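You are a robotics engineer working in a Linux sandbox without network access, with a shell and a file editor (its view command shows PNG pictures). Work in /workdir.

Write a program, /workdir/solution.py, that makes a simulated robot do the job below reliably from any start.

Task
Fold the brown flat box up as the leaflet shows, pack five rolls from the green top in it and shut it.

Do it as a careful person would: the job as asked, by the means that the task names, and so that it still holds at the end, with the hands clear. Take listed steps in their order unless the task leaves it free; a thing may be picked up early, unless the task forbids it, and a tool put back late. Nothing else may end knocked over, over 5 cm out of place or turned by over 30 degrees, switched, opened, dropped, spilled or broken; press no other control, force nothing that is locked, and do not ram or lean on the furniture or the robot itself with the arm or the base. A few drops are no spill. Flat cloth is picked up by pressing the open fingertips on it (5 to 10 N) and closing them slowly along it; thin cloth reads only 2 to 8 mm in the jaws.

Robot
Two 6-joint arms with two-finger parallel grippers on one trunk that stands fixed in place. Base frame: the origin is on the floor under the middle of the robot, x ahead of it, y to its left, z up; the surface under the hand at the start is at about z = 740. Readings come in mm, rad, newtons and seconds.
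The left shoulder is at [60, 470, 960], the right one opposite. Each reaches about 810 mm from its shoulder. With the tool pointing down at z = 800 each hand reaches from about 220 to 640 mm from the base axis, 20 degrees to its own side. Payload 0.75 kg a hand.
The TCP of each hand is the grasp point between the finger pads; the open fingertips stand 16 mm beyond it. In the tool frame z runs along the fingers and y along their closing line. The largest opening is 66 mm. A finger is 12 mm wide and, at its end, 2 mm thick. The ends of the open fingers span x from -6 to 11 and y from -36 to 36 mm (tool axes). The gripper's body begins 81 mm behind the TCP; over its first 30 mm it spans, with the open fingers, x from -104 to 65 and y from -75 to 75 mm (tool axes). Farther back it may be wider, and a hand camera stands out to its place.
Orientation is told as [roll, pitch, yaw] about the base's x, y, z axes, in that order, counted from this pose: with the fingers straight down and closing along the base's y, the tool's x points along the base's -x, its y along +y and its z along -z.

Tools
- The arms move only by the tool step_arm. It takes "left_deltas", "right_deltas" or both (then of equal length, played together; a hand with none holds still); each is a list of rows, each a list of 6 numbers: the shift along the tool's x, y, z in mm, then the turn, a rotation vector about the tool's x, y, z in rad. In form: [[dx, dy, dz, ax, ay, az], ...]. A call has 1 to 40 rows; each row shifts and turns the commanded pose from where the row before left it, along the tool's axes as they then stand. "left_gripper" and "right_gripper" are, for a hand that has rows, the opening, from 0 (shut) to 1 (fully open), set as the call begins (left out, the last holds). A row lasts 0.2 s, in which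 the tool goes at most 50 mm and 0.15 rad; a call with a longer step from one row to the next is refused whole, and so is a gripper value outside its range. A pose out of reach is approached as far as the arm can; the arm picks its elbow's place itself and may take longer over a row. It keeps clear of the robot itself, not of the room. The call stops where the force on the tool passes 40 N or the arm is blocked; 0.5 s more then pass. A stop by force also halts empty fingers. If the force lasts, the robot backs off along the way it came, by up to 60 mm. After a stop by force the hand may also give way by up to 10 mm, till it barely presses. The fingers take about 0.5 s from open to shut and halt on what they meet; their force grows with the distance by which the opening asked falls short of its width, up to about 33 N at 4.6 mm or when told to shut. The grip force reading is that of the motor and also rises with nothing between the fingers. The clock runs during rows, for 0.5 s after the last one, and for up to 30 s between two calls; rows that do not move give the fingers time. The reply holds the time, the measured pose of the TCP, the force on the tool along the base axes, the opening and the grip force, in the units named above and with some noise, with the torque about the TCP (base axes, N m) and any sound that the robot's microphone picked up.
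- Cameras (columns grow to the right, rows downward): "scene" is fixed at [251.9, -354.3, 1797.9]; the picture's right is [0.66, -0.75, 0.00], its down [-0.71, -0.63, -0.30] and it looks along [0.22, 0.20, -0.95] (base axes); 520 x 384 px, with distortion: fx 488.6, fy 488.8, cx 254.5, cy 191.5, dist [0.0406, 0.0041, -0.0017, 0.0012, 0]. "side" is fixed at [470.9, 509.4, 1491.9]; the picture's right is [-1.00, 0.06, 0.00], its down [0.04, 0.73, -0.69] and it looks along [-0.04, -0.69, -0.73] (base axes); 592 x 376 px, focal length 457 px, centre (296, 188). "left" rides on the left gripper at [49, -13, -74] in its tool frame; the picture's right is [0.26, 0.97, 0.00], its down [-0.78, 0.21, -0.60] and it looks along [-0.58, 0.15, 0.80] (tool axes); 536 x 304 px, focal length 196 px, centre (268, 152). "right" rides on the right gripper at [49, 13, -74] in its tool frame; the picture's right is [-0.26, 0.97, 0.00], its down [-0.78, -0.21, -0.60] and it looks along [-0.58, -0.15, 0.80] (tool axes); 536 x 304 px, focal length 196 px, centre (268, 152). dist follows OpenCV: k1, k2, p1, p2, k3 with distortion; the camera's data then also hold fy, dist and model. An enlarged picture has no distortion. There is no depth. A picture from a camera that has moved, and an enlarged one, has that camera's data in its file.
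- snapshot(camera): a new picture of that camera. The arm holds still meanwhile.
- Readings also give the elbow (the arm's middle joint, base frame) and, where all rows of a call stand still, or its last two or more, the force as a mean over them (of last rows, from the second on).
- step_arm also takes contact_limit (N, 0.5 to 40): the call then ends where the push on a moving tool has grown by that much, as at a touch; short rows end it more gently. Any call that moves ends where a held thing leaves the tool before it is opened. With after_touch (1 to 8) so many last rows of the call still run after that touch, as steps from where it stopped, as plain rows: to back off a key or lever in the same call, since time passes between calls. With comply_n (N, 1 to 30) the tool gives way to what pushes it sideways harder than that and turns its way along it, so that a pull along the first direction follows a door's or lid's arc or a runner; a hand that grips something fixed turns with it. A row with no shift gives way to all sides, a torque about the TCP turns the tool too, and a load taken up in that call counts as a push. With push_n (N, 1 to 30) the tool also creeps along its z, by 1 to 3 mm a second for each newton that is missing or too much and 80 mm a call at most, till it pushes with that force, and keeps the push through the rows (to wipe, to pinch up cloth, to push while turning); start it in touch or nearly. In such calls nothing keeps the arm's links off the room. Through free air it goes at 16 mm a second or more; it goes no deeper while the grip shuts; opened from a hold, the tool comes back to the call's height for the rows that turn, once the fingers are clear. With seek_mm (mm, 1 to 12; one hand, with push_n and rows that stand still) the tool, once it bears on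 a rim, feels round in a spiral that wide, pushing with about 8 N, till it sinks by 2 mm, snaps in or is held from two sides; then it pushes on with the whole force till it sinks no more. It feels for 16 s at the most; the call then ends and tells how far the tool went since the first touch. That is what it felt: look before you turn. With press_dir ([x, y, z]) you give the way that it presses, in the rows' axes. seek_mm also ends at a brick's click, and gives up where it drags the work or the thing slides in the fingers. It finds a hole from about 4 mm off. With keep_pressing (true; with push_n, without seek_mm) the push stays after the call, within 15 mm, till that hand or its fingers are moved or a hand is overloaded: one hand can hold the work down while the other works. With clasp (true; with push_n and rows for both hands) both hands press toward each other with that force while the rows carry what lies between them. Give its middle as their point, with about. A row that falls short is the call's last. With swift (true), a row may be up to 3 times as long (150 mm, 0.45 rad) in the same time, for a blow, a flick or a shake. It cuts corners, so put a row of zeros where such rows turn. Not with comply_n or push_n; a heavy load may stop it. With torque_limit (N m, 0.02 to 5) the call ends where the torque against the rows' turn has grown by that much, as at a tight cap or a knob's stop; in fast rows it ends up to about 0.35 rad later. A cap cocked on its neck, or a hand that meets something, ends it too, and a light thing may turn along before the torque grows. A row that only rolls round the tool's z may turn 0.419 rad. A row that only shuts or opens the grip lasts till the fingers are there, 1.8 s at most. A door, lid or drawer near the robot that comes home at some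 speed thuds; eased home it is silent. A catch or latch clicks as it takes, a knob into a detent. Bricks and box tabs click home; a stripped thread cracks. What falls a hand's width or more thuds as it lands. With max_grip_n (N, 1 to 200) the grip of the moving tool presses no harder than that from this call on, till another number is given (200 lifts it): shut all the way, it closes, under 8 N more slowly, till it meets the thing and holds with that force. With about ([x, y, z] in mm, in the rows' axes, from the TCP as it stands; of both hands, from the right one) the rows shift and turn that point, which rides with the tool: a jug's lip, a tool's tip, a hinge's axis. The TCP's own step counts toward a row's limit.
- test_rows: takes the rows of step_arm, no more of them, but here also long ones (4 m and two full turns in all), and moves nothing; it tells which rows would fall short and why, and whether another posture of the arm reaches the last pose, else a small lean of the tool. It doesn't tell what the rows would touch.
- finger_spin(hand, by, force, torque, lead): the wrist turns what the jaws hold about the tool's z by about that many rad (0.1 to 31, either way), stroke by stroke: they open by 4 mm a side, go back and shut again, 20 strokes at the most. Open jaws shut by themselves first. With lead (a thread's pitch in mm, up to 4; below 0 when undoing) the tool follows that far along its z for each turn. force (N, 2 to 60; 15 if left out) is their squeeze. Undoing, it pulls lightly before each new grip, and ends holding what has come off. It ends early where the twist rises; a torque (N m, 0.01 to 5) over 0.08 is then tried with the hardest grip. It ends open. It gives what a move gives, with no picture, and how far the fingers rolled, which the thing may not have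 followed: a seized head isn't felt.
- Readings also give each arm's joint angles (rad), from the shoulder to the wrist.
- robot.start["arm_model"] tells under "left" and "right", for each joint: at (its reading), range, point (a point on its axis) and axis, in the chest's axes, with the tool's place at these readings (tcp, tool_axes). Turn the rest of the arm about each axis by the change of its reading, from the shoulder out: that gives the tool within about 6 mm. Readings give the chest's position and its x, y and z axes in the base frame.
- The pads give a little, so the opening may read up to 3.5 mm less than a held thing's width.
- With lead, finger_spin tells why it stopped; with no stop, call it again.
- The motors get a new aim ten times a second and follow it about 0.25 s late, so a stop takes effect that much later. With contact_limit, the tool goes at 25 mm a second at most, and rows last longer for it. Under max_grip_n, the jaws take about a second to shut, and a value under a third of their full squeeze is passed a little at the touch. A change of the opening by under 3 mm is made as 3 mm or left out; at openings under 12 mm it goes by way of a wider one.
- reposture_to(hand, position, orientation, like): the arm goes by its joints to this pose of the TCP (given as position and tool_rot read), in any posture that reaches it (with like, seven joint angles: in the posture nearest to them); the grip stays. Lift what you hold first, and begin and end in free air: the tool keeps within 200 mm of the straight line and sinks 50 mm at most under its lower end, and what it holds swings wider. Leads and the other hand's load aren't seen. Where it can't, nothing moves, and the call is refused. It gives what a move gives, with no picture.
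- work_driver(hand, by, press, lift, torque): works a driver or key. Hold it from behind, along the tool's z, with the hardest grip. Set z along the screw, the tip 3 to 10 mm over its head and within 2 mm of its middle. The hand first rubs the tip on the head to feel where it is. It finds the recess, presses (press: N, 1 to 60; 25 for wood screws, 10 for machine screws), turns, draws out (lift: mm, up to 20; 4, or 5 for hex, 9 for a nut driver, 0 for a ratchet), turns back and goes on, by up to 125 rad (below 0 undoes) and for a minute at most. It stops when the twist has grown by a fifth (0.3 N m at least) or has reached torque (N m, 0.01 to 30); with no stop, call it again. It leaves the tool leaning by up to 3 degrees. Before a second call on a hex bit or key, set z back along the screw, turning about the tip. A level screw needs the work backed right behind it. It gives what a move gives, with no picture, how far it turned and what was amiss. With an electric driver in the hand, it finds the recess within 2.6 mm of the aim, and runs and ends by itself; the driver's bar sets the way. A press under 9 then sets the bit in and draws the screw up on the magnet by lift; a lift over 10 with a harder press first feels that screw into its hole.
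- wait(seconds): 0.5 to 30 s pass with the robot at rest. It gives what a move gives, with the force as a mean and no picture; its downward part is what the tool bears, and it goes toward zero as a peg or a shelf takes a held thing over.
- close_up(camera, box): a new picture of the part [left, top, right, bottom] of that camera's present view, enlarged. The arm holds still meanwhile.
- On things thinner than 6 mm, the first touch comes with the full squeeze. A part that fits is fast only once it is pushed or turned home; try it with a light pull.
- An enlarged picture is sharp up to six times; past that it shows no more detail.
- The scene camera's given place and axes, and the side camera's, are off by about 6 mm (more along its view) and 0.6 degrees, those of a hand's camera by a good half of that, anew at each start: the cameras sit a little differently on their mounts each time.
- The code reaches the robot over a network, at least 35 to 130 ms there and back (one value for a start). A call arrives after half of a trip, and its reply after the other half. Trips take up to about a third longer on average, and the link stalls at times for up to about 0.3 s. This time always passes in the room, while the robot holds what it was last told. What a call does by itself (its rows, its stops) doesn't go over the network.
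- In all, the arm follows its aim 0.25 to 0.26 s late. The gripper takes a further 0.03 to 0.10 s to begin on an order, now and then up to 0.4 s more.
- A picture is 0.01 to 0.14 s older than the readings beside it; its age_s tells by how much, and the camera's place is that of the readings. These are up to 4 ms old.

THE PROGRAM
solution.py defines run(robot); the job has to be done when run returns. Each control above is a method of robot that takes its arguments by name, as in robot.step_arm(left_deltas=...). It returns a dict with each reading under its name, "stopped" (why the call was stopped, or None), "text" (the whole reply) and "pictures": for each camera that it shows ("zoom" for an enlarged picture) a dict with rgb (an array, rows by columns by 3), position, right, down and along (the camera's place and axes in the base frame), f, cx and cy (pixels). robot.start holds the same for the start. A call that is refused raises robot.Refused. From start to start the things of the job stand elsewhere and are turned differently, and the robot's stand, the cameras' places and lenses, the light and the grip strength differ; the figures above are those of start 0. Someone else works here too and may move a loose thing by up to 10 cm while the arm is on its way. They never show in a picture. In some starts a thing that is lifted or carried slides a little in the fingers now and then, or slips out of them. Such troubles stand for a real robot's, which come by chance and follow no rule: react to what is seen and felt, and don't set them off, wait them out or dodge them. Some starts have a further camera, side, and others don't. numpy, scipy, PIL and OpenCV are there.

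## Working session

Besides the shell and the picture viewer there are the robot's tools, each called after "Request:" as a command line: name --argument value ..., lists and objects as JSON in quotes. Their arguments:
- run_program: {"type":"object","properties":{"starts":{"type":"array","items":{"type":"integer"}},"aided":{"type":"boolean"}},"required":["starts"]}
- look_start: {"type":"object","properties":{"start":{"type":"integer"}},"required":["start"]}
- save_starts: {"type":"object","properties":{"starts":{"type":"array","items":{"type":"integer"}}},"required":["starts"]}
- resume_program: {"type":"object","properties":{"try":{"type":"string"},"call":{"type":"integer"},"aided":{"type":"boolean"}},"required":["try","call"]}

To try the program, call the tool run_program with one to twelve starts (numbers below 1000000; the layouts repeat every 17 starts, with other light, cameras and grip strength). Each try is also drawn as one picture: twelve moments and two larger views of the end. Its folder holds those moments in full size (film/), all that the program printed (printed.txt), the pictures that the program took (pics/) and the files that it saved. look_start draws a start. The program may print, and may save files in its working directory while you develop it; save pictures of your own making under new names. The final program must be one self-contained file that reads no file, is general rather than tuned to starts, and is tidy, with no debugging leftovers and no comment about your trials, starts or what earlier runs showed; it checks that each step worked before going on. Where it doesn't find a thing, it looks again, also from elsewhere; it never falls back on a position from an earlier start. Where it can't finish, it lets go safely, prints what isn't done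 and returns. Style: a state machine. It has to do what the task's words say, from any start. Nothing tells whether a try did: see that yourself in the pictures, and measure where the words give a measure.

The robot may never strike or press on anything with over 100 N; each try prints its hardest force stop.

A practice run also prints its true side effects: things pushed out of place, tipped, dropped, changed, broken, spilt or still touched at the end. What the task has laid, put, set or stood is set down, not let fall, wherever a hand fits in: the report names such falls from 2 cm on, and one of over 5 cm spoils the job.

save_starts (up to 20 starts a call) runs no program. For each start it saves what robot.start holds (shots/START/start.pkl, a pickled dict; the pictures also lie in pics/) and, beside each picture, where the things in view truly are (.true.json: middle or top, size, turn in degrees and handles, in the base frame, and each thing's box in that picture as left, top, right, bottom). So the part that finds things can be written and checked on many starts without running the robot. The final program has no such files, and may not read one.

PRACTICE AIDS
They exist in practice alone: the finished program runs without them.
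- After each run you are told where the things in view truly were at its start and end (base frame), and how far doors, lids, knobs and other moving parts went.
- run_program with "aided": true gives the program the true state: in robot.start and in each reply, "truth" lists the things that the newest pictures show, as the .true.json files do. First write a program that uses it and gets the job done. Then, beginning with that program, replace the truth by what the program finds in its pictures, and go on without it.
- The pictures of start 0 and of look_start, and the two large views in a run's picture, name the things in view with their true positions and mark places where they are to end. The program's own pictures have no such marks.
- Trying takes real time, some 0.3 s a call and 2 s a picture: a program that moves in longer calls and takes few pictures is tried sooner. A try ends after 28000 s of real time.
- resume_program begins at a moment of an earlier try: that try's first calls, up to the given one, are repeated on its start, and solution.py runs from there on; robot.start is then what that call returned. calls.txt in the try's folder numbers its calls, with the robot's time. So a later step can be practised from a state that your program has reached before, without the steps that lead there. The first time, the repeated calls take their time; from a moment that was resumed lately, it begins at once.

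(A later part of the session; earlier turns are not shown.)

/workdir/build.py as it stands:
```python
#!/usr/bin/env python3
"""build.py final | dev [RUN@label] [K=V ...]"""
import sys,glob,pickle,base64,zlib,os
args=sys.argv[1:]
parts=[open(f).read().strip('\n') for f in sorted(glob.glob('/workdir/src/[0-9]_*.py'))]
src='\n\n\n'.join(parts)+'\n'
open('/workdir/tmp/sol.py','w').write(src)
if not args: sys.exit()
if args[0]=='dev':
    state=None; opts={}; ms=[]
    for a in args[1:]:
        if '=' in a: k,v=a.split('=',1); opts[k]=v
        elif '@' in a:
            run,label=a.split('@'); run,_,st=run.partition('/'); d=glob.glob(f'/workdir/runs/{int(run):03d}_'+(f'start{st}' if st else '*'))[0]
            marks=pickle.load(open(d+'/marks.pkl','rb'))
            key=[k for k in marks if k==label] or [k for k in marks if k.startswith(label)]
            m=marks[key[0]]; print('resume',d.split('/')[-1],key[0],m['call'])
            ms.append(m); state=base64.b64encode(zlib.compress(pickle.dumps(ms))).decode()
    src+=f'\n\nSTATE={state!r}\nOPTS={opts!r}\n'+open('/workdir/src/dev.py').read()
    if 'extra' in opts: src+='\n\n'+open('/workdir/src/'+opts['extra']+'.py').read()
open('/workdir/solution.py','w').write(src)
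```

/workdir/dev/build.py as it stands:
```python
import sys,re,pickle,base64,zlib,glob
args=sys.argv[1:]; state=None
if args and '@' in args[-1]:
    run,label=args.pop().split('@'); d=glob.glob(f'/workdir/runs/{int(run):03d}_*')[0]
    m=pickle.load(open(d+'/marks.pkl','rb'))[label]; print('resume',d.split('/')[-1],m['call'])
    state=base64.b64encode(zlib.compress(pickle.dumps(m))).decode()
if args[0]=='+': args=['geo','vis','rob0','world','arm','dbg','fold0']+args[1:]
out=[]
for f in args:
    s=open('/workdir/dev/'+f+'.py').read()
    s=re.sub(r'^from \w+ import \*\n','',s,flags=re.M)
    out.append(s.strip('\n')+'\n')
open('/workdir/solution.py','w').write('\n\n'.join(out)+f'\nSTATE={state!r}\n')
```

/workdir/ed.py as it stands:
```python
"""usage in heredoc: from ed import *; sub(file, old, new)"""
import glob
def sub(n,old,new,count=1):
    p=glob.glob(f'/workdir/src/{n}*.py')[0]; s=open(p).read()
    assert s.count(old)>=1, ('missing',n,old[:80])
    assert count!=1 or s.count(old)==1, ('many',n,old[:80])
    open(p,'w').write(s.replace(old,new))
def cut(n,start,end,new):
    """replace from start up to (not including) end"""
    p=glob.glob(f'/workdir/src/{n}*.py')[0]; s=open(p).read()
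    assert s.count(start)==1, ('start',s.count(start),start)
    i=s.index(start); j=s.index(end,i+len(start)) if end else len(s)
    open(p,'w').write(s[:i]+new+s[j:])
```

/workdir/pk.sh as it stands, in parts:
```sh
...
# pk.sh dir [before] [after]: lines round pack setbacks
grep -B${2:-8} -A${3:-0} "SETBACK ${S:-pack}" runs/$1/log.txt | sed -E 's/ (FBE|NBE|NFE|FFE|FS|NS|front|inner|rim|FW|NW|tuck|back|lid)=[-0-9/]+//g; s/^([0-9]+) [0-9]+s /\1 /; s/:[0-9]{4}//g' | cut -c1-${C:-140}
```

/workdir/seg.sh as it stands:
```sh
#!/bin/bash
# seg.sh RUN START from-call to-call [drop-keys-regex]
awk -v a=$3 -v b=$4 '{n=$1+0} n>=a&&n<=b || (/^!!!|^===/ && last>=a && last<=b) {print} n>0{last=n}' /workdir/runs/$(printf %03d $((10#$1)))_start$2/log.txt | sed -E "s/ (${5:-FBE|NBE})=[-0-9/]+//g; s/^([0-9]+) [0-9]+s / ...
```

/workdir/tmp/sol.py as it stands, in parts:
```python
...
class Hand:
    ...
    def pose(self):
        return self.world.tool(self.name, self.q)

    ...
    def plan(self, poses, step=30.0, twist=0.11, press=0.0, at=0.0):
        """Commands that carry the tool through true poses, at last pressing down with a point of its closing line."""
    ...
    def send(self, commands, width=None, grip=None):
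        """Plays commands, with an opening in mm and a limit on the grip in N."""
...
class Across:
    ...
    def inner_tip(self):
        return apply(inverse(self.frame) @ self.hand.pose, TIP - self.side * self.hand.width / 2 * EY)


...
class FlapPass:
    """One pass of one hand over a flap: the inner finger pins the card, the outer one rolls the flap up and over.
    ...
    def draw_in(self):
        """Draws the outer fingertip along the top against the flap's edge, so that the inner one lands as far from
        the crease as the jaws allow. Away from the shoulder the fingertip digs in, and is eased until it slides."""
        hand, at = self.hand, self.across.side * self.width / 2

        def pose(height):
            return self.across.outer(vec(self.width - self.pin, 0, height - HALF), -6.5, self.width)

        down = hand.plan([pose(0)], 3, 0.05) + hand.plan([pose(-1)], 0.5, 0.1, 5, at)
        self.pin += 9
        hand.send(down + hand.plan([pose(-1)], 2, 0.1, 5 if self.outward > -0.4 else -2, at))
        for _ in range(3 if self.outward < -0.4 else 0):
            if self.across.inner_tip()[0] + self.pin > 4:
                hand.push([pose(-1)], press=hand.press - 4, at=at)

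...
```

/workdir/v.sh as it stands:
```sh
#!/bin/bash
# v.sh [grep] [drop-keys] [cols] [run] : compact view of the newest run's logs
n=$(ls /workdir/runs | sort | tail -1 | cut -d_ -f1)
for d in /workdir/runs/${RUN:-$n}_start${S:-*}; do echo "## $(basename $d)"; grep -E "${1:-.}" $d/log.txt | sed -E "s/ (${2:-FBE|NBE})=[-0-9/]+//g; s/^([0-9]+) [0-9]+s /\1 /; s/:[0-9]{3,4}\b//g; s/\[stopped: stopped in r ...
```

Request:
resume_program --try "147_start332" --call 84 --aided true

```text
start 332: the program ran to its end; ended at 254 s after 81 calls; force stops 0; side effects: none; picture: runs/148_start332/film.png
truly, at the start (base frame, mm): brown flat box middle [457.0, -232.0, 741.0], turned 165.0 degrees; roll middle [394.0, 25.0, 750.0], turned 20.0 degrees; brown flat box inside top [457.0, -233.0, 743.0], turned 165.0 degrees; roll middle [327.0, 132.0, 750.0], turned 78.0 degrees; roll middle [534.0, 42.0, 750.0], turned 75.0 degrees; roll middle [297.0, -58.0, 750.0], turned -117.0 degrees; roll middle [289.0, 32.0, 750.0], turned -45.0 degrees; brown flat box right side middle [329.0, -197.0, 741.0], turned to 0.0 degrees (shut 90.0, open 0.0); brown flat box right front ear middle [357.0, -93.0, 741.0], turned to -0.0 degrees (shut 90.0, open 0.0); brown flat box right back ear middle [300.0, -300.0, 741.0], turned to 0.0 degrees (shut 90.0, open 0.0); brown flat box front wall middle [486.0, -127.0, 741.0], turned to -0.0 degrees (shut 90.0, open 0.0); brown flat box wall top middle [493.0, -98.0, 741.0], turned to -0.0 degrees (shut 90.0, open 0.0); brown flat box inner wall middle [501.0, -70.0, 741.0], turned to -0.0 degrees (shut 90.0, open 0.0); brown flat box back wall middle [428.0, -336.0, 741.0], turned to -0.0 degrees (shut 90.0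, open 0.0); brown flat box right lid wing middle [282.0, -406.0, 741.0], turned to 0.0 degrees (shut 90.0, open 0.0); brown flat box left side middle [585.0, -267.0, 741.0], turned to 0.0 degrees (shut 90.0, open 0.0)
truly, at the end (base frame, mm): brown flat box middle [467.0, -237.0, 741.0], turned 166.0 degrees; roll middle [280.0, 212.0, 750.0], turned 80.0 degrees; brown flat box inside top [466.0, -239.0, 743.0], turned 166.0 degrees; roll middle [343.0, 213.0, 750.0], turned 75.0 degrees; roll middle [408.0, 212.0, 750.0], turned -19.0 degrees; roll middle [471.0, 213.0, 750.0], turned 42.0 degrees; roll middle [538.0, 212.0, 750.0], turned -79.0 degrees; brown flat box right back ear middle [331.0, -314.0, 767.0], turned to 0.6 degrees (shut 90.0, open 0.0); brown flat box right side middle [357.0, -210.0, 767.0], turned to 74.8 degrees (shut 90.0, open 0.0); brown flat box back wall middle [440.0, -342.0, 742.0], turned to 0.0 degrees (shut 90.0, open 0.0); brown flat box right front ear middle [383.0, -105.0, 767.0], turned to 0.4 degrees (shut 90.0, open 0.0); brown flat box lid middle [415.0, -442.0, 742.0], turned to -0.0 degrees (shut 90.0, open 0.0); brown flat box right lid wing middle [295.0, -415.0, 742.0], turned to 0.0 degrees (shut 90.0, open 0.0); brown flat box front wall middle [493.0, -132.0, 742.0], turned to 0.2 degrees (shut 90.0, open 0.0); brown flat box left back ear middle [569.0, -374.0, 742.0], turned to 0.1 degrees (shut 90.0, open 0.0); brown flat box left side middle [596.0, -270.0, 742.0], turned to 0.1 degrees (shut 90.0, open 0.0)
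truly, parts that move: brown flat box right side turns from 90 (shut) to 0 (open) degrees: 0 at the start, 0 to 139.8 on the way, 74.8 at the end; brown flat box right front ear turns from 90 (shut) to 0 (open) degrees: -0 at the start, -10.9 to 0.4 on the way, 0.4 at the end; brown flat box right back ear turns from 90 (shut) to 0 (open) degrees: 0 at the start, -10.9 to 0.6 on the way, 0.6 at the end; brown flat box front wall turns from 90 (shut) to 0 (open) degrees: -0 at the start, -0 to 0.4 on the way, 0.2 at the end; brown flat box wall top turns from 90 (shut) to 0 (open) degrees: -0 at the start, -0 to -0 on the way, -0 at the end; brown flat box inner wall turns from 90 (shut) to 0 (open) degrees: -0 at the start, -0 to -0 on the way, -0 at the end; brown flat box back wall turns from 90 (shut) to 0 (open) degrees: -0 at the start, -0 to 0.1 on the way, 0 at the end; brown flat box right lid wing turns from 90 (shut) to 0 (open) degrees: 0 at the start, 0 to 0 on the way, 0 at the end
```

```bash
cd /workdir && ./v.sh "draw_in|land|fold:[0-9]+ R(1|1[0-9]) |SETB|MARK" | grep -vE "land R[12] .*,(2[0-9]|3[0-9]|[4-9][0-9]) miss" | cut -c1-120 | head -60
```

```text
## 148_start332
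=== MARK near_side.84 real 0
100 land R2 tip -134,1,6 miss -2,1,1 w66 g0 F0,3,4 |  box 435 -235 -15 
101 land R1 tip -133,1,5 miss -1,1,-0 w66 g0 F-0,2,5 |  box 435 -235 -15 
102 land R1 tip -132,-0,4 miss -0,-0,-1 w66 g0 F2,6,-9 |  box 435 -235 -15 
103 land R4 tip -132,-0,2 miss -0,-0,3 w65 g0 F-0,-4,24 |  box 435 -235 -15 
104 fold R1 tip -133,-0,2 miss -1,-0,3 w60 g8 F-1,-3,26 |  box 432 -234 -15 
105 fold R12 tip -130,0,11 miss -3,0,2 w59 g6 F-14,-13,25 | NS=20 box 432 -233 -15 
108 fold R1 tip -117,2,23 miss -0,2,1 w49 g0 F7,6,5 | NS=23 box 442 -231 -13 [held 1]
110 fold R1 tip -116,2,23 miss -0,2,1 w49 g0 F-1,3,18 | NS=23 box 442 -231 -13 
122 land R2 tip -129,-1,5 miss -2,-1,-1 w66 g0 F1,2,4 | NS=23 box 443 -232 -13 
123 land R1 tip -128,-0,5 miss -1,-0,-2 w66 g0 F4,6,-6 | NS=23 box 443 -232 -13 
124 land R1 tip -126,-1,5 miss -0,-1,-2 w66 g0 F1,3,-7 | NS=23 box 443 -232 -13 
125 land R4 tip -126,0,3 miss 1,0,2 w66 g0 F3,1,32 | NS=23 box 443 -232 -13 
126 land R1 tip -126,0,3 miss 1,0,2 w66 g0 F-1,-5,22 | NS=23 box 443 -232 -13 
127 fold R1 tip -124,0,3 miss 2,0,3 w60 g8 F2,-5,20 | NS=23 box 441 -232 -13 
128 fold R12 tip -121,1,11 miss -3,1,2 w57 g7 F-12,-11,21 | NS=43 box 442 -231 -13 
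131 fold R1 tip -107,1,21 miss 1,1,2 w45 g6 F7,10,8 | NS=68 box 457 -235 -13 
144 land R3 tip -123,2,7 miss -1,2,0 w66 g0 F1,2,4 | NS=33 box 458 -236 -13 
145 land R1 tip -125,2,5 miss -3,2,-2 w66 g0 F-2,-3,2 | NS=33 box 458 -236 -13 
146 land R1 tip -122,0,5 miss 0,0,-2 w66 g0 F4,7,-6 | NS=33 box 458 -236 -13 
147 land R4 tip -120,0,4 miss 2,0,3 w66 g0 F2,1,24 | NS=33 box 458 -236 -13 
148 fold R1 tip -119,0,4 miss 3,0,2 w62 g6 F6,3,22 | NS=33 box 458 -236 -13 
155 fold R1 tip -88,-0,8 miss -0,-0,3 w12 g11 F8,7,9 | NFE=-11 NS=140 box 461 -236 -13 
156 fold R1 tip -89,1,10 miss 2,1,3 w18 g0 F10,10,7 | NS=127 box 463 -237 -14 
158 fold R1 tip -96,2,20 miss 7,2,4 w47 g0 F13,11,4 | NS=88 box 468 -237 -14 
=== MARK far_side.164 real 63
```

```bash
cd /workdir && cat > src/x3.py <<'E'
_init=FlapPass.__init__
def _i(self,across,name,outer): _init(self,across,name,outer or 0.01)
FlapPass.__init__=_i
E
./build.py dev truth=0 stop=far_side extra=x3
```

```text
(no output)
```

Request:
run_program --starts '[252,332,310,313,315,262]' --aided true

```text
start 252: the program ran to its end; ended at 205 s after 139 calls; force stops 0; side effects: none; picture: runs/149_start252/film.png
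truly, at the start (base frame, mm): brown flat box middle [433.0, -153.0, 741.0], turned 178.0 degrees; roll middle [395.0, 122.0, 750.0], turned -10.0 degrees; brown flat box inside top [433.0, -155.0, 743.0], turned 178.0 degrees; roll middle [313.0, 135.0, 750.0], turned -79.0 degrees; roll middle [551.0, 141.0, 750.0], turned 119.0 degrees; roll middle [476.0, 226.0, 750.0], turned 94.0 degrees; roll middle [362.0, 245.0, 750.0], turned -70.0 degrees; brown flat box right side middle [300.0, -148.0, 741.0], turned to 0.0 degrees (shut 90.0, open 0.0); brown flat box right front ear middle [305.0, -41.0, 741.0], turned to -0.0 degrees (shut 90.0, open 0.0); brown flat box front wall middle [437.0, -45.0, 741.0], turned to -0.0 degrees (shut 90.0, open 0.0); brown flat box wall top middle [439.0, -15.0, 741.0], turned to -0.0 degrees (shut 90.0, open 0.0); brown flat box inner wall middle [440.0, 14.0, 741.0], turned to -0.0 degrees (shut 90.0, open 0.0); brown flat box right back ear middle [296.0, -255.0, 741.0], turned to 0.0 degrees (shut 90.0, open 0.0); brown flat box back wall middle [429.0, -262.0, 741.0], turned to -0.0 degrees (shut 90.0, open 0.0); brown flat box left side middle [566.0, -159.0, 741.0], turned to 0.0 degrees (shut 90.0, open 0.0); brown flat box left front ear middle [570.0, -51.0, 741.0], turned to -0.0 degrees (shut 90.0, open 0.0)
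truly, at the end (base frame, mm): brown flat box middle [466.0, -155.0, 742.0], turned 180.0 degrees; roll middle [283.0, 212.0, 750.0], turned 105.0 degrees; brown flat box inside top [466.0, -156.0, 743.0], turned 180.0 degrees; roll middle [412.0, 206.0, 750.0], turned -58.0 degrees; roll middle [539.0, 215.0, 750.0], turned 8.0 degrees; roll middle [476.0, 226.0, 750.0], turned 94.0 degrees; roll middle [362.0, 245.0, 750.0], turned -70.0 degrees; brown flat box right back ear middle [351.0, -262.0, 767.0], turned to 0.2 degrees (shut 90.0, open 0.0); brown flat box right side middle [352.0, -154.0, 767.0], turned to 74.0 degrees (shut 90.0, open 0.0); brown flat box back wall middle [465.0, -263.0, 742.0], turned to -0.0 degrees (shut 90.0, open 0.0); brown flat box right front ear middle [352.0, -47.0, 767.0], turned to 0.2 degrees (shut 90.0, open 0.0); brown flat box lid middle [465.0, -366.0, 741.0], turned to 0.0 degrees (shut 90.0, open 0.0); brown flat box right lid wing middle [342.0, -369.0, 742.0], turned to 0.0 degrees (shut 90.0, open 0.0); brown flat box front wall middle [466.0, -46.0, 742.0], turned to 0.1 degrees (shut 90.0, open 0.0); brown flat box left back ear middle [598.0, -263.0, 742.0], turned to 0.3 degrees (shut 90.0, open 0.0); brown flat box left side middle [599.0, -155.0, 742.0], turned to 0.1 degrees (shut 90.0, open 0.0)
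truly, parts that move: brown flat box right side turns from 90 (shut) to 0 (open) degrees: 0 at the start, 0 to 139 on the way, 74 at the end; brown flat box right front ear turns from 90 (shut) to 0 (open) degrees: -0 at the start, -9.2 to 0.2 on the way, 0.2 at the end; brown flat box front wall turns from 90 (shut) to 0 (open) degrees: -0 at the start, -0 to 0.4 on the way, 0.1 at the end; brown flat box wall top turns from 90 (shut) to 0 (open) degrees: -0 at the start, -0 to -0 on the way, -0 at the end; brown flat box inner wall turns from 90 (shut) to 0 (open) degrees: -0 at the start, -0 to -0 on the way, -0 at the end; brown flat box right back ear turns from 90 (shut) to 0 (open) degrees: 0 at the start, -9.2 to 0.2 on the way, 0.2 at the end; brown flat box back wall turns from 90 (shut) to 0 (open) degrees: -0 at the start, -0 to 0.2 on the way, -0 at the end; brown flat box left side turns from 90 (shut) to 0 (open) degrees: 0 at the start, 0 to 0.1 on the way, 0.1 at the end

start 332: the program ran to its end; ended at 289 s after 187 calls; force stops 0; side effects: none; picture: runs/149_start332/film.png
truly, at the start (base frame, mm): brown flat box middle [457.0, -232.0, 741.0], turned 165.0 degrees; roll middle [394.0, 25.0, 750.0], turned 20.0 degrees; brown flat box inside top [457.0, -233.0, 743.0], turned 165.0 degrees; roll middle [327.0, 132.0, 750.0], turned 78.0 degrees; roll middle [534.0, 42.0, 750.0], turned 75.0 degrees; roll middle [297.0, -58.0, 750.0], turned -117.0 degrees; roll middle [289.0, 32.0, 750.0], turned -45.0 degrees; brown flat box right side middle [329.0, -197.0, 741.0], turned to 0.0 degrees (shut 90.0, open 0.0); brown flat box right front ear middle [357.0, -93.0, 741.0], turned to -0.0 degrees (shut 90.0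, open 0.0); brown flat box right back ear middle [300.0, -300.0, 741.0], turned to 0.0 degrees (shut 90.0, open 0.0); brown flat box front wall middle [486.0, -127.0, 741.0], turned to -0.0 degrees (shut 90.0, open 0.0); brown flat box wall top middle [493.0, -98.0, 741.0], turned to -0.0 degrees (shut 90.0, open 0.0); brown flat box inner wall middle [501.0, -70.0, 741.0], turned to -0.0 degrees (shut 90.0, open 0.0); brown flat box back wall middle [428.0, -336.0, 741.0], turned to -0.0 degrees (shut 90.0, open 0.0); brown flat box right lid wing middle [282.0, -406.0, 741.0], turned to 0.0 degrees (shut 90.0, open 0.0); brown flat box left side middle [585.0, -267.0, 741.0], turned to 0.0 degrees (shut 90.0, open 0.0)
truly, at the end (base frame, mm): brown flat box middle [468.0, -250.0, 741.0], turned 165.0 degrees; roll middle [279.0, 211.0, 750.0], turned 81.0 degrees; brown flat box inside top [468.0, -252.0, 743.0], turned 165.0 degrees; roll middle [345.0, 210.0, 750.0], turned 75.0 degrees; roll middle [407.0, 213.0, 750.0], turned -19.0 degrees; roll middle [475.0, 210.0, 750.0], turned 42.0 degrees; roll middle [542.0, 210.0, 750.0], turned -79.0 degrees; brown flat box right back ear middle [330.0, -323.0, 767.0], turned to 0.0 degrees (shut 90.0, open 0.0); brown flat box right side middle [359.0, -220.0, 767.0], turned to 75.8 degrees (shut 90.0, open 0.0); brown flat box back wall middle [439.0, -354.0, 741.0], turned to -0.0 degrees (shut 90.0, open 0.0); brown flat box right front ear middle [388.0, -116.0, 767.0], turned to 0.0 degrees (shut 90.0, open 0.0); brown flat box lid middle [412.0, -454.0, 741.0], turned to 0.0 degrees (shut 90.0, open 0.0); brown flat box right lid wing middle [293.0, -424.0, 742.0], turned to 0.1 degrees (shut 90.0, open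 0.0); brown flat box front wall middle [497.0, -146.0, 742.0], turned to 0.1 degrees (shut 90.0, open 0.0); brown flat box left back ear middle [567.0, -389.0, 742.0], turned to 0.2 degrees (shut 90.0, open 0.0); brown flat box left side middle [596.0, -285.0, 742.0], turned to 0.3 degrees (shut 90.0, open 0.0)
truly, parts that move: brown flat box right side turns from 90 (shut) to 0 (open) degrees: 0 at the start, 0 to 140.5 on the way, 75.8 at the end; brown flat box right front ear turns from 90 (shut) to 0 (open) degrees: -0 at the start, -12.5 to -0 on the way, 0 at the end; brown flat box right back ear turns from 90 (shut) to 0 (open) degrees: 0 at the start, -12.4 to 0.3 on the way, 0 at the end; brown flat box front wall turns from 90 (shut) to 0 (open) degrees: -0 at the start, -0 to 0.4 on the way, 0.1 at the end; brown flat box wall top turns from 90 (shut) to 0 (open) degrees: -0 at the start, -0 to -0 on the way, -0 at the end; brown flat box inner wall turns from 90 (shut) to 0 (open) degrees: -0 at the start, -0 to -0 on the way, -0 at the end; brown flat box back wall turns from 90 (shut) to 0 (open) degrees: -0 at the start, -0 to 0.1 on the way, -0 at the end; brown flat box right lid wing turns from 90 (shut) to 0 (open) degrees: 0 at the start, 0 to 0.1 on the way, 0.1 at the end

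start 310: the program ran to its end; ended at 235 s after 150 calls; force stops 0; side effects: none; picture: runs/149_start310/film.png
truly, at the start (base frame, mm): brown flat box middle [448.0, -245.0, 741.0], turned -153.0 degrees; roll middle [291.0, 26.0, 750.0], turned -94.0 degrees; brown flat box inside top [449.0, -246.0, 743.0], turned -153.0 degrees; roll middle [322.0, 142.0, 750.0], turned -15.0 degrees; roll middle [461.0, 38.0, 750.0], turned -16.0 degrees; roll middle [487.0, 123.0, 750.0], turned 118.0 degrees; roll middle [460.0, 256.0, 750.0], turned 69.0 degrees; brown flat box right side middle [330.0, -306.0, 741.0], turned to 0.0 degrees (shut 90.0, open 0.0); brown flat box front wall middle [399.0, -148.0, 741.0], turned to -0.0 degrees (shut 90.0, open 0.0); brown flat box back wall middle [498.0, -341.0, 741.0], turned to -0.0 degrees (shut 90.0, open 0.0); brown flat box wall top middle [385.0, -122.0, 741.0], turned to -0.0 degrees (shut 90.0, open 0.0); brown flat box right front ear middle [281.0, -210.0, 741.0], turned to -0.0 degrees (shut 90.0, open 0.0); brown flat box right back ear middle [379.0, -401.0, 741.0], turned to 0.0 degrees (shut 90.0, open 0.0); brown flat box inner wall middle [372.0, -96.0, 741.0], turned to -0.0 degrees (shut 90.0, open 0.0); brown flat box left side middle [567.0, -184.0, 741.0], turned to 0.0 degrees (shut 90.0, open 0.0); brown flat box left front ear middle [517.0, -88.0, 741.0], turned to -0.0 degrees (shut 90.0, open 0.0)
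truly, at the end (base frame, mm): brown flat box middle [447.0, -236.0, 742.0], turned -154.0 degrees; roll middle [293.0, 210.0, 750.0], turned -13.0 degrees; brown flat box inside top [448.0, -237.0, 743.0], turned -154.0 degrees; roll middle [357.0, 209.0, 750.0], turned 115.0 degrees; roll middle [424.0, 198.0, 750.0], turned 34.0 degrees; roll middle [507.0, 209.0, 750.0], turned -61.0 degrees; roll middle [460.0, 256.0, 750.0], turned 69.0 degrees; brown flat box right back ear middle [393.0, -382.0, 767.0], turned to 0.4 degrees (shut 90.0, open 0.0); brown flat box right side middle [345.0, -286.0, 767.0], turned to 75.1 degrees (shut 90.0, open 0.0); brown flat box back wall middle [495.0, -333.0, 742.0], turned to -0.0 degrees (shut 90.0, open 0.0); brown flat box right front ear middle [298.0, -189.0, 767.0], turned to 0.2 degrees (shut 90.0, open 0.0); brown flat box lid middle [540.0, -425.0, 741.0], turned to 0.0 degrees (shut 90.0, open 0.0); brown flat box right lid wing middle [432.0, -482.0, 742.0], turned to 0.1 degrees (shut 90.0, open 0.0); brown flat box front wall middle [399.0, -138.0, 742.0], turned to 0.2 degrees (shut 90.0, open 0.0); brown flat box left back ear middle [614.0, -273.0, 742.0], turned to 0.1 degrees (shut 90.0, open 0.0); brown flat box left side middle [566.0, -177.0, 742.0], turned to 0.3 degrees (shut 90.0, open 0.0)
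truly, parts that move: brown flat box right side turns from 90 (shut) to 0 (open) degrees: 0 at the start, 0 to 141.7 on the way, 75.1 at the end; brown flat box front wall turns from 90 (shut) to 0 (open) degrees: -0 at the start, -0 to 0.3 on the way, 0.2 at the end; brown flat box back wall turns from 90 (shut) to 0 (open) degrees: -0 at the start, -0 to 0.1 on the way, -0 at the end; brown flat box wall top turns from 90 (shut) to 0 (open) degrees: -0 at the start, -0 to -0 on the way, -0 at the end; brown flat box right front ear turns from 90 (shut) to 0 (open) degrees: -0 at the start, -14.5 to 0.2 on the way, 0.2 at the end; brown flat box right back ear turns from 90 (shut) to 0 (open) degrees: 0 at the start, -14.5 to 0.4 on the way, 0.4 at the end; brown flat box inner wall turns from 90 (shut) to 0 (open) degrees: -0 at the start, -0 to -0 on the way, 0 at the end; brown flat box left side turns from 90 (shut) to 0 (open) degrees: 0 at the start, 0 to 0.3 on the way, 0.3 at the end

start 313: the program ran to its end; ended at 261 s after 164 calls; force stops 0; side effects: none; picture: runs/149_start313/film.png
truly, at the start (base frame, mm): brown flat box middle [447.0, -117.0, 741.0], turned 138.0 degrees; roll middle [539.0, 266.0, 750.0], turned 88.0 degrees; brown flat box inside top [446.0, -119.0, 743.0], turned 138.0 degrees; roll middle [321.0, 251.0, 750.0], turned -20.0 degrees; roll middle [431.0, 160.0, 750.0], turned -4.0 degrees; roll middle [559.0, 164.0, 750.0], turned 111.0 degrees; roll middle [328.0, 173.0, 750.0], turned -90.0 degrees; brown flat box right back ear middle [276.0, -108.0, 741.0], turned to 0.0 degrees (shut 90.0, open 0.0); brown flat box right side middle [349.0, -28.0, 741.0], turned to 0.0 degrees (shut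 90.0, open 0.0); brown flat box right lid wing middle [212.0, -194.0, 741.0], turned to 0.0 degrees (shut 90.0, open 0.0); brown flat box back wall middle [374.0, -198.0, 741.0], turned to -0.0 degrees (shut 90.0, open 0.0); brown flat box right front ear middle [421.0, 52.0, 741.0], turned to -0.0 degrees (shut 90.0, open 0.0); brown flat box lid middle [305.0, -274.0, 741.0], turned to -0.0 degrees (shut 90.0, open 0.0); brown flat box front wall middle [520.0, -37.0, 741.0], turned to -0.0 degrees (shut 90.0, open 0.0); brown flat box wall top middle [540.0, -15.0, 741.0], turned to -0.0 degrees (shut 90.0, open 0.0); brown flat box lid flap middle [239.0, -347.0, 741.0], turned to 0.0 degrees (shut 90.0, open 0.0)
truly, at the end (base frame, mm): brown flat box middle [516.0, -171.0, 742.0], turned 161.0 degrees; roll middle [371.0, 215.0, 750.0], turned 178.0 degrees; brown flat box inside top [515.0, -173.0, 743.0], turned 161.0 degrees; roll middle [321.0, 251.0, 750.0], turned -20.0 degrees; roll middle [444.0, 258.0, 750.0], turned -8.0 degrees; roll middle [328.0, 173.0, 750.0], turned -90.0 degrees; roll middle [539.0, 266.0, 750.0], turned 88.0 degrees; brown flat box right back ear middle [374.0, -236.0, 767.0], turned to -0.5 degrees (shut 90.0, open 0.0); brown flat box right side middle [409.0, -135.0, 767.0], turned to 75.5 degrees (shut 90.0, open 0.0); brown flat box back wall middle [481.0, -274.0, 742.0], turned to -0.0 degrees (shut 90.0, open 0.0); brown flat box right front ear middle [443.0, -33.0, 767.0], turned to -0.5 degrees (shut 90.0, open 0.0); brown flat box lid middle [448.0, -371.0, 741.0], turned to 0.0 degrees (shut 90.0, open 0.0); brown flat box right lid wing middle [331.0, -335.0, 742.0], turned to 0.5 degrees (shut 90.0, open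 0.0); brown flat box front wall middle [551.0, -69.0, 742.0], turned to 0.1 degrees (shut 90.0, open 0.0); brown flat box left back ear middle [607.0, -316.0, 742.0], turned to 0.3 degrees (shut 90.0, open 0.0); brown flat box left side middle [642.0, -214.0, 742.0], turned to 0.3 degrees (shut 90.0, open 0.0)
truly, parts that move: brown flat box right back ear turns from 90 (shut) to 0 (open) degrees: 0 at the start, -6.6 to 0.1 on the way, -0.5 at the end; brown flat box right side turns from 90 (shut) to 0 (open) degrees: 0 at the start, 0 to 139.1 on the way, 75.5 at the end; brown flat box right lid wing turns from 90 (shut) to 0 (open) degrees: 0 at the start, 0 to 0.5 on the way, 0.5 at the end; brown flat box back wall turns from 90 (shut) to 0 (open) degrees: -0 at the start, -0.2 to 0.1 on the way, -0 at the end; brown flat box right front ear turns from 90 (shut) to 0 (open) degrees: -0 at the start, -6.6 to 0.1 on the way, -0.5 at the end; brown flat box lid turns from 90 (shut) to 0 (open) degrees: -0 at the start, -0.1 to 0.1 on the way, 0 at the end; brown flat box front wall turns from 90 (shut) to 0 (open) degrees: -0 at the start, -0 to 0.3 on the way, 0.1 at the end; brown flat box wall top turns from 90 (shut) to 0 (open) degrees: -0 at the start, -0.1 to -0 on the way, -0.1 at the end

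start 315: the program ran to its end; ended at 268 s after 181 calls; force stops 0; side effects: none; picture: runs/149_start315/film.png
truly, at the start (base frame, mm): brown flat box middle [457.0, -232.0, 741.0], turned 165.0 degrees; roll middle [394.0, 25.0, 750.0], turned 20.0 degrees; brown flat box inside top [457.0, -233.0, 743.0], turned 165.0 degrees; roll middle [327.0, 132.0, 750.0], turned 78.0 degrees; roll middle [534.0, 42.0, 750.0], turned 75.0 degrees; roll middle [297.0, -58.0, 750.0], turned -117.0 degrees; roll middle [289.0, 32.0, 750.0], turned -45.0 degrees; brown flat box right side middle [329.0, -197.0, 741.0], turned to 0.0 degrees (shut 90.0, open 0.0); brown flat box right back ear middle [300.0, -300.0, 741.0], turned to 0.0 degrees (shut 90.0, open 0.0); brown flat box right front ear middle [357.0, -93.0, 741.0], turned to -0.0 degrees (shut 90.0, open 0.0); brown flat box back wall middle [428.0, -336.0, 741.0], turned to -0.0 degrees (shut 90.0, open 0.0); brown flat box front wall middle [486.0, -127.0, 741.0], turned to -0.0 degrees (shut 90.0, open 0.0); brown flat box inner wall middle [501.0, -70.0, 741.0], turned to -0.0 degrees (shut 90.0, open 0.0); brown flat box right lid wing middle [282.0, -406.0, 741.0], turned to 0.0 degrees (shut 90.0, open 0.0); brown flat box wall top middle [493.0, -98.0, 741.0], turned to -0.0 degrees (shut 90.0, open 0.0); brown flat box lid middle [401.0, -435.0, 741.0], turned to 0.0 degrees (shut 90.0, open 0.0)
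truly, at the end (base frame, mm): brown flat box middle [457.0, -239.0, 742.0], turned 166.0 degrees; roll middle [281.0, 208.0, 750.0], turned 80.0 degrees; brown flat box inside top [457.0, -240.0, 743.0], turned 166.0 degrees; roll middle [344.0, 211.0, 750.0], turned 83.0 degrees; roll middle [407.0, 213.0, 750.0], turned -19.0 degrees; roll middle [474.0, 211.0, 750.0], turned 42.0 degrees; roll middle [537.0, 210.0, 750.0], turned -79.0 degrees; brown flat box right back ear middle [323.0, -316.0, 768.0], turned to 0.9 degrees (shut 90.0, open 0.0); brown flat box right side middle [349.0, -211.0, 768.0], turned to 78.2 degrees (shut 90.0, open 0.0); brown flat box back wall middle [431.0, -344.0, 742.0], turned to -0.0 degrees (shut 90.0, open 0.0); brown flat box right front ear middle [375.0, -107.0, 768.0], turned to 0.9 degrees (shut 90.0, open 0.0); brown flat box lid middle [406.0, -444.0, 741.0], turned to 0.0 degrees (shut 90.0, open 0.0); brown flat box right lid wing middle [286.0, -417.0, 742.0], turned to 0.2 degrees (shut 90.0, open 0.0); brown flat box front wall middle [483.0, -134.0, 742.0], turned to 0.2 degrees (shut 90.0, open 0.0); brown flat box left back ear middle [560.0, -375.0, 742.0], turned to 0.0 degrees (shut 90.0, open 0.0); brown flat box left side middle [586.0, -271.0, 742.0], turned to 0.0 degrees (shut 90.0, open 0.0)
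truly, parts that move: brown flat box right side turns from 90 (shut) to 0 (open) degrees: 0 at the start, 0 to 140.9 on the way, 78.2 at the end; brown flat box right back ear turns from 90 (shut) to 0 (open) degrees: 0 at the start, -13 to 1 on the way, 0.9 at the end; brown flat box right front ear turns from 90 (shut) to 0 (open) degrees: -0 at the start, -13.1 to 0.9 on the way, 0.9 at the end; brown flat box back wall turns from 90 (shut) to 0 (open) degrees: -0 at the start, -0 to 0.1 on the way, -0 at the end; brown flat box front wall turns from 90 (shut) to 0 (open) degrees: -0 at the start, -0 to 0.2 on the way, 0.2 at the end; brown flat box inner wall turns from 90 (shut) to 0 (open) degrees: -0 at the start, -0 to -0 on the way, -0 at the end; brown flat box right lid wing turns from 90 (shut) to 0 (open) degrees: 0 at the start, 0 to 0.2 on the way, 0.2 at the end; brown flat box wall top turns from 90 (shut) to 0 (open) degrees: -0 at the start, -0 to -0 on the way, -0 at the end

start 262: the program ran to its end; ended at 273 s after 172 calls; force stops 0; side effects: none; picture: runs/149_start262/film.png
truly, at the start (base frame, mm): brown flat box middle [447.0, -117.0, 741.0], turned 138.0 degrees; roll middle [539.0, 266.0, 750.0], turned 88.0 degrees; brown flat box inside top [446.0, -119.0, 743.0], turned 138.0 degrees; roll middle [321.0, 251.0, 750.0], turned -20.0 degrees; roll middle [431.0, 160.0, 750.0], turned -4.0 degrees; roll middle [559.0, 164.0, 750.0], turned 111.0 degrees; roll middle [328.0, 173.0, 750.0], turned -90.0 degrees; brown flat box right back ear middle [276.0, -108.0, 741.0], turned to 0.0 degrees (shut 90.0, open 0.0); brown flat box right side middle [349.0, -28.0, 741.0], turned to 0.0 degrees (shut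 90.0, open 0.0); brown flat box right lid wing middle [212.0, -194.0, 741.0], turned to 0.0 degrees (shut 90.0, open 0.0); brown flat box back wall middle [374.0, -198.0, 741.0], turned to -0.0 degrees (shut 90.0, open 0.0); brown flat box right front ear middle [421.0, 52.0, 741.0], turned to -0.0 degrees (shut 90.0, open 0.0); brown flat box lid middle [305.0, -274.0, 741.0], turned to -0.0 degrees (shut 90.0, open 0.0); brown flat box front wall middle [520.0, -37.0, 741.0], turned to -0.0 degrees (shut 90.0, open 0.0); brown flat box wall top middle [540.0, -15.0, 741.0], turned to -0.0 degrees (shut 90.0, open 0.0); brown flat box lid flap middle [239.0, -347.0, 741.0], turned to 0.0 degrees (shut 90.0, open 0.0)
truly, at the end (base frame, mm): brown flat box middle [519.0, -175.0, 741.0], turned 164.0 degrees; roll middle [378.0, 214.0, 750.0], turned -166.0 degrees; brown flat box inside top [518.0, -177.0, 743.0], turned 164.0 degrees; roll middle [445.0, 214.0, 750.0], turned 2.0 degrees; roll middle [328.0, 173.0, 750.0], turned -90.0 degrees; roll middle [321.0, 251.0, 750.0], turned -20.0 degrees; roll middle [539.0, 266.0, 750.0], turned 88.0 degrees; brown flat box right back ear middle [380.0, -247.0, 767.0], turned to -1.1 degrees (shut 90.0, open 0.0); brown flat box right side middle [410.0, -144.0, 767.0], turned to 74.9 degrees (shut 90.0, open 0.0); brown flat box back wall middle [489.0, -279.0, 742.0], turned to 0.0 degrees (shut 90.0, open 0.0); brown flat box right front ear middle [439.0, -40.0, 767.0], turned to -1.1 degrees (shut 90.0, open 0.0); brown flat box lid middle [460.0, -378.0, 741.0], turned to -0.0 degrees (shut 90.0, open 0.0); brown flat box right lid wing middle [342.0, -348.0, 742.0], turned to 0.4 degrees (shut 90.0, open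 0.0); brown flat box front wall middle [549.0, -71.0, 742.0], turned to 0.1 degrees (shut 90.0, open 0.0); brown flat box left back ear middle [617.0, -316.0, 742.0], turned to 0.5 degrees (shut 90.0, open 0.0); brown flat box left side middle [647.0, -212.0, 742.0], turned to 0.2 degrees (shut 90.0, open 0.0)
truly, parts that move: brown flat box right back ear turns from 90 (shut) to 0 (open) degrees: 0 at the start, -2.1 to 0.1 on the way, -1.1 at the end; brown flat box right side turns from 90 (shut) to 0 (open) degrees: 0 at the start, 0 to 135.8 on the way, 74.9 at the end; brown flat box right lid wing turns from 90 (shut) to 0 (open) degrees: 0 at the start, 0 to 0.5 on the way, 0.4 at the end; brown flat box back wall turns from 90 (shut) to 0 (open) degrees: -0 at the start, -0.1 to 0.2 on the way, 0 at the end; brown flat box right front ear turns from 90 (shut) to 0 (open) degrees: -0 at the start, -2.2 to 0.1 on the way, -1.1 at the end; brown flat box lid turns from 90 (shut) to 0 (open) degrees: -0 at the start, -0.2 to -0 on the way, -0 at the end; brown flat box front wall turns from 90 (shut) to 0 (open) degrees: -0 at the start, -0 to 0.3 on the way, 0.1 at the end; brown flat box wall top turns from 90 (shut) to 0 (open) degrees: -0 at the start, -0.1 to -0 on the way, -0.1 at the end
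```

```bash
cd /workdir && for d in runs/149_*; do echo $d; grep -A5 " draw_in" $d/log.txt | grep -E "draw_in|land|fold:[0-9]+ R(1|1[0-9]) |SETB" | sed -E 's/^([0-9]+) [0-9]+s /\1 /; s/:[0-9]+ / /' | cut -c1-110; grep MARK $d/log.txt | tail -2 | tr '\n' ' '; echo; done
```

```text
runs/149_start252
74 draw_in R9 tip -123,5,5 miss 0,5,3 w66 g0 F-7,-9,3 |  box 437 -153 -3 
75 land R3 tip -123,4,1 miss -0,4,2 w66 g0 F-2,-4,18 |  box 437 -153 -3 
76 land R1 tip -123,4,1 miss -0,4,2 w65 g0 F1,2,22 |  box 437 -153 -3 
77 fold R1 tip -123,4,1 miss -0,4,2 w65 g8 F-3,-3,22 |  box 437 -153 -3 
78 fold R12 tip -120,4,11 miss -3,4,1 w63 g8 F-13,-5,17 | NS=21 box 438 -153 -3 
=== MARK near_side.61 real 42 === MARK far_side.138 real 102 
runs/149_start262
86 draw_in R9 tip -131,2,4 miss -8,2,1 w66 g0 F-6,-12,9 |  box 478 -161 -20 
87 land R3 tip -130,2,1 miss -8,2,2 w66 g0 F-5,-7,21 |  box 478 -161 -20 
88 fold R1 tip -128,3,1 miss -5,3,2 w61 g9 F-2,-6,21 |  box 478 -161 -20 
89 fold R12 tip -125,2,9 miss -3,2,0 w54 g0 F-6,-6,18 |  box 478 -161 -19 
107 draw_in R9 tip -130,2,4 miss -7,2,1 w66 g0 F-6,-11,9 |  box 481 -164 -20 
108 land R3 tip -130,2,1 miss -7,2,2 w66 g0 F-2,2,19 |  box 481 -164 -20 
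109 land R1 tip -130,2,1 miss -7,2,1 w66 g0 F-2,-0,23 |  box 481 -164 -20 
110 fold R1 tip -128,2,1 miss -5,2,2 w62 g5 F-1,4,23 |  box 481 -164 -20 
111 fold R12 tip -127,2,10 miss -4,2,1 w61 g6 F-8,-6,17 | NS=20 box 481 -164 -20 
=== MARK near_side.49 real 35 === MARK far_side.171 real 132 
runs/149_start310
86 draw_in R9 tip -131,-1,3 miss -8,-1,0 w66 g0 F-24,-4,23 |  box 423 -246 27 
87 draw_in R1 tip -131,-1,3 miss -8,-1,0 w66 g0 F-24,-3,24 |  box 423 -246 27 
88 draw_in R1 tip -130,-0,3 miss -7,-0,1 w66 g0 F-18,-4,19 |  box 423 -246 27 
89 draw_in R1 tip -117,2,7 miss 6,2,4 w66 g0 F-5,-3,5 |  box 431 -242 26 
90 land R3 tip -118,2,2 miss 4,2,2 w65 g0 F1,0,20 |  box 432 -242 26 
91 land R1 tip -119,2,2 miss 4,2,2 w64 g0 F-0,-0,22 |  box 432 -242 26 
92 fold R1 tip -121,2,1 miss 2,2,2 w61 g5 F-2,-0,32 |  box 430 -242 26 
93 fold R13 tip -118,2,11 miss -3,2,2 w59 g9 F-14,-0,22 | NS=21 box 431 -242 26 
=== MARK near_side.67 real 50 === MARK far_side.149 real 111 
runs/149_start313
79 draw_in R9 tip -130,1,4 miss -7,1,1 w66 g0 F-5,-10,7 |  box 482 -157 -20 
80 land R3 tip -130,2,1 miss -7,2,2 w66 g0 F-5,-9,17 |  box 482 -157 -20 
81 land R1 tip -130,2,1 miss -7,2,2 w66 g0 F-3,-2,24 |  box 482 -157 -20 
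82 fold R1 tip -128,2,1 miss -5,2,2 w62 g6 F-2,-3,22 |  box 482 -156 -20 
83 fold R12 tip -127,2,10 miss -4,2,1 w61 g7 F-8,-7,17 | NS=19 box 481 -157 -20 
101 draw_in R9 tip -130,2,4 miss -7,2,1 w66 g0 F-5,-7,8 | NS=4 box 486 -159 -20 
102 land R3 tip -129,1,1 miss -7,1,2 w66 g0 F-3,-4,19 | NS=4 box 486 -159 -20 
103 land R1 tip -129,1,1 miss -7,1,2 w66 g0 F-4,-5,21 | NS=4 box 486 -159 -20 
104 fold R1 tip -128,1,1 miss -5,1,2 w62 g8 F-2,-3,22 | NS=4 box 485 -159 -20 
105 fold R12 tip -127,0,10 miss -5,0,1 w60 g9 F-8,-4,19 | NS=24 box 485 -159 -20 
=== MARK near_side.42 real 33 === MARK far_side.163 real 127 
runs/149_start315
117 draw_in R9 tip -128,2,4 miss -5,2,2 w66 g0 F-9,-10,5 |  box 436 -233 -15 
118 draw_in R1 tip -123,2,5 miss 0,2,2 w66 g0 F-4,-6,3 |  box 439 -234 -15 
119 land R3 tip -123,2,2 miss -0,2,3 w66 g0 F2,-1,20 |  box 440 -234 -15 
120 land R1 tip -123,2,2 miss 0,2,2 w66 g0 F1,-1,23 |  box 440 -234 -15 
121 fold R1 tip -123,2,2 miss -0,2,2 w65 g8 F-2,-4,24 |  box 439 -234 -15 
122 fold R12 tip -121,2,12 miss -4,2,2 w64 g8 F-13,-7,22 | NS=21 box 440 -234 -15 
=== MARK near_side.98 real 67 === MARK far_side.180 real 130 
runs/149_start332
101 draw_in R9 tip -125,5,5 miss -2,5,3 w66 g0 F-6,-8,4 |  box 437 -234 -15 
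102 land R3 tip -125,4,2 miss -2,4,3 w66 g0 F-1,-6,22 |  box 437 -234 -15 
103 fold R1 tip -125,4,2 miss -2,4,3 w65 g7 F-4,-6,24 |  box 437 -234 -15 
104 fold R11 tip -121,4,11 miss -2,4,2 w59 g0 F-7,-6,17 |  box 437 -234 -15 
122 draw_in R9 tip -128,2,5 miss -5,2,2 w65 g2 F-8,-9,10 |  box 439 -241 -17 
123 draw_in R1 tip -123,2,5 miss -0,2,2 w64 g0 F-3,-7,3 |  box 442 -243 -18 
124 land R3 tip -123,3,2 miss -0,3,3 w64 g0 F-2,-10,22 |  box 442 -243 -18 
125 fold R1 tip -126,3,2 miss -3,3,3 w58 g7 F-4,-7,25 |  box 442 -242 -18 
126 fold R11 tip -125,3,11 miss -4,3,2 w57 g9 F-11,-6,20 | NS=19 box 442 -242 -18 
=== MARK near_side.82 real 58 === MARK far_side.186 real 143 
```

```bash
cd /workdir && python3 - <<'E'
from ed import *
sub(5,'''        hand.send(down + hand.plan([pose(-1)], 2, 0.1, 5 if self.outward > -0.4 else -2, at))
        for _ in range(3 if self.outward < -0.4 else 0):
            if self.across.inner_tip()[0] + self.pin > 4:
''','''        digs = self.outward < 0.3
        hand.send(down + hand.plan([pose(-1)], 2, 0.1, -2 if digs else 5, at))
        for _ in range(3):
            if digs and self.across.inner_tip()[0] + self.pin > 4:
''')
E
./seg.sh 147 332 757 830 "FBE|NBE|NS|FS|NFE|FFE|front|inner|rim" 140 | grep -v "measure_flap R\|bring\|park" | head -70
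```

```text
757 SEE right press_rim_level ok clash 0.01 0.1s box 377 -84 -1.0 err [ 2.7 -3.8 -0. ]
=== MARK lid_flaps.757 real 671
768 SEE right measure_flap ok clash 0.00 0.5s box 419 -111 -1.0 err [ 3.1 -0.6 -0. ] NW=6/0
770 SEE right measure_flap ok clash 0.00 0.5s box 418 -111 -0.7 err [ 1.8 -0.6  0.3] NW=0/0
771 fold_flap R6 tip -120,-225,32 miss 1,2,2 w62 g0 F2,-0,6 | box 416 -110 -1 
772 SEE right fold_flap ok clash 0.01 0.1s box 418 -111 -0.8 err [ 1.8 -1.1  0.2] 
773 land R1 tip -120,-225,31 miss 1,2,1 w62 g0 F-1,-2,1 | box 416 -110 -1 
774 land R1 tip -120,-226,31 miss 1,1,1 w62 g0 F-1,-1,4 | box 416 -110 -1 
775 land R2 tip -121,-225,5 miss 1,2,0 w62 g0 F2,2,4 | box 416 -110 -1 
776 land R1 tip -121,-225,5 miss 0,2,-0 w62 g0 F3,3,-6 | box 416 -110 -1 
777 land R1 tip -121,-226,5 miss 0,1,-0 w62 g0 F5,3,-6 | box 416 -110 -1 
778 land R4 tip -121,-226,1 miss 0,1,2 w62 g0 F3,-0,30 | box 416 -110 -1 
779 land R1 tip -121,-226,1 miss 0,1,2 w61 g0 F2,-1,29 | box 416 -110 -1 
780 fold R1 tip -122,-226,1 miss -1,1,2 w60 g6 F-0,-1,29 | box 415 -110 -1 
781 fold R12 tip -118,-226,10 miss -2,1,1 w54 g0 F-12,-7,17 | box 415 -110 -1 
782 fold R9 tip -112,-226,16 miss -1,1,1 w49 g0 F-15,-5,17 | box 415 -109 -1 
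783 fold R6 tip -105,-225,21 miss -1,2,1 w48 g0 F-16,-4,21 | box 417 -109 -1 
784 fold R1 tip -105,-225,20 miss 2,2,-0 w46 g0 F11,1,2 | box 417 -108 -1 
785 fold R3 tip -112,-224,18 miss 1,3,2 w57 g0 F7,3,5 | box 418 -108 -1 
786 fold R3 tip -116,-224,11 miss 1,3,2 w60 g0 F6,2,4 | box 418 -108 -1 
787 fold R5 tip -118,-225,66 miss -1,2,-1 w60 g0 F-1,-1,-9 | box 418 -108 -1 
789 SEE right measure_flap ok clash 0.00 0.5s box 422 -108 -1.0 err [ 3.8 -0.4 -0. ] NW=2/0
791 SEE right measure_flap ok clash 0.00 0.5s box 421 -109 -0.7 err [ 2.6 -0.6  0.3] NW=1/0
792 fold_flap R6 tip -119,-226,32 miss 2,1,2 w62 g0 F2,0,5 | box 418 -108 -1 
793 SEE right fold_flap ok clash 0.01 0.1s box 420 -109 -0.8 err [ 2.5 -1.   0.2] 
794 land R1 tip -119,-227,31 miss 2,-0,1 w62 g0 F4,2,2 | box 418 -108 -1 
795 land R1 tip -122,-226,30 miss -1,1,0 w62 g0 F2,1,6 | box 418 -108 -1 
796 land R2 tip -121,-226,5 miss -0,1,1 w62 g0 F2,1,6 | box 418 -108 -1 
797 land R1 tip -122,-226,4 miss -1,1,-1 w62 g0 F0,1,4 | box 418 -108 -1 
798 land R1 tip -120,-226,4 miss 1,1,-1 w62 g0 F7,3,-5 | box 418 -108 -1 
799 draw_in R9 tip -120,-227,3 miss -8,0,0 w64 g7 F-24,-4,27 | box 418 -108 -1 
800 land R3 tip -118,-226,1 miss -6,1,2 w62 g0 F3,-0,4 | box 420 -108 -1 [force]
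!!! SETBACK lid_flaps stopped in row 3 (right hand): the force on the tool passed its limit at 40 N (the readings are from after the stop); 
802 let_go R2 tip -118,-226,1 miss 0,0,0 w66 g0 F-2,-1,-1 | box 420 -108 -1 
803 let_go R6 tip -124,-226,71 miss -3,-1,-6 w66 g0 F-1,-1,-9 | box 420 -108 -1 
805 SEE scene locate ok clash 0.00 0.2s box 422 -110 -0.7 err [ 1.7 -2.   0.3] 
806 SEE scene recover ok clash 0.00 0.5s box 422 -110 -0.7 err [ 1.8 -1.8  0.3] NW=7/0
806 SEE scene recover ok clash 0.00 0.5s box 422 -110 -0.7 err [ 1.9 -1.8  0.3] FW=3/1 NW=6/0
806 SEE scene recover ok clash 0.00 0.5s box 422 -110 -0.7 err [ 1.9 -1.8  0.3] tuck=-1/0 NW=5/0
=== MARK lid_flaps.806 real 712
808 SEE right measure_flap ok clash 0.00 0.5s box 423 -109 -1.1 err [ 3.3 -0.6 -0.1] NW=1/0
810 SEE right measure_flap ok clash 0.00 0.6s box 422 -109 -0.8 err [ 2.1 -0.7  0.2] NW=1/0
811 fold_flap R6 tip -123,-228,28 miss -2,-1,-2 w62 g0 F3,0,6 | box 420 -108 -1 
812 SEE right fold_flap ok clash 0.01 0.1s box 422 -109 -0.9 err [ 2.  -1.   0.1] 
813 land R1 tip -123,-228,27 miss -2,-1,-3 w62 g0 F0,2,2 | box 420 -108 -1 
814 land R1 tip -123,-228,28 miss -2,-1,-2 w62 g0 F-4,-1,-3 | box 420 -108 -1 
815 land R2 tip -122,-228,5 miss -1,-1,-0 w62 g0 F2,2,6 | box 420 -108 -1 
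816 land R1 tip -122,-228,4 miss -1,-1,-1 w62 g0 F-8,-3,4 | box 420 -108 -1 
817 land R1 tip -122,-227,4 miss -1,-0,-1 w62 g0 F-4,-3,-2 | box 420 -108 -1 
818 land R4 tip -119,-226,1 miss 2,1,2 w61 g0 F-2,-1,20 | box 420 -108 -1 
819 land R1 tip -119,-226,1 miss 2,1,2 w61 g0 F-4,-3,25 | box 420 -108 -1 
820 fold R1 tip -120,-226,1 miss 2,1,1 w58 g5 F1,1,31 | box 418 -108 -1 
821 fold R13 tip -117,-226,10 miss -3,1,1 w56 g6 F-16,-3,25 | NW=23 box 418 -108 -1 
822 fold R9 tip -111,-226,17 miss -3,1,2 w53 g7 F-19,-3,29 | NW=42 box 419 -108 0 
823 fold R6 tip -105,-226,22 miss -2,1,2 w49 g8 F-17,-3,28 | NW=63 box 419 -108 0 
824 fold R1 tip -107,-227,20 miss -1,0,0 w45 g0 F3,2,3 | NW=30 box 421 -107 0 [held thing]
826 fold R1 tip -107,-227,20 miss -1,0,-0 w45 g0 F9,5,8 | NW=30 box 421 -107 0 
827 fold R3 tip -115,-226,17 miss -3,1,2 w55 g0 F3,3,14 | NW=30 box 421 -107 0 
828 fold R3 tip -119,-226,11 miss -3,1,2 w57 g0 F1,2,14 | NW=30 box 421 -107 0 
829 fold R5 tip -118,-228,61 miss -2,-1,-6 w59 g0 F-1,-1,-8 | NW=30 box 421 -107 0 
```

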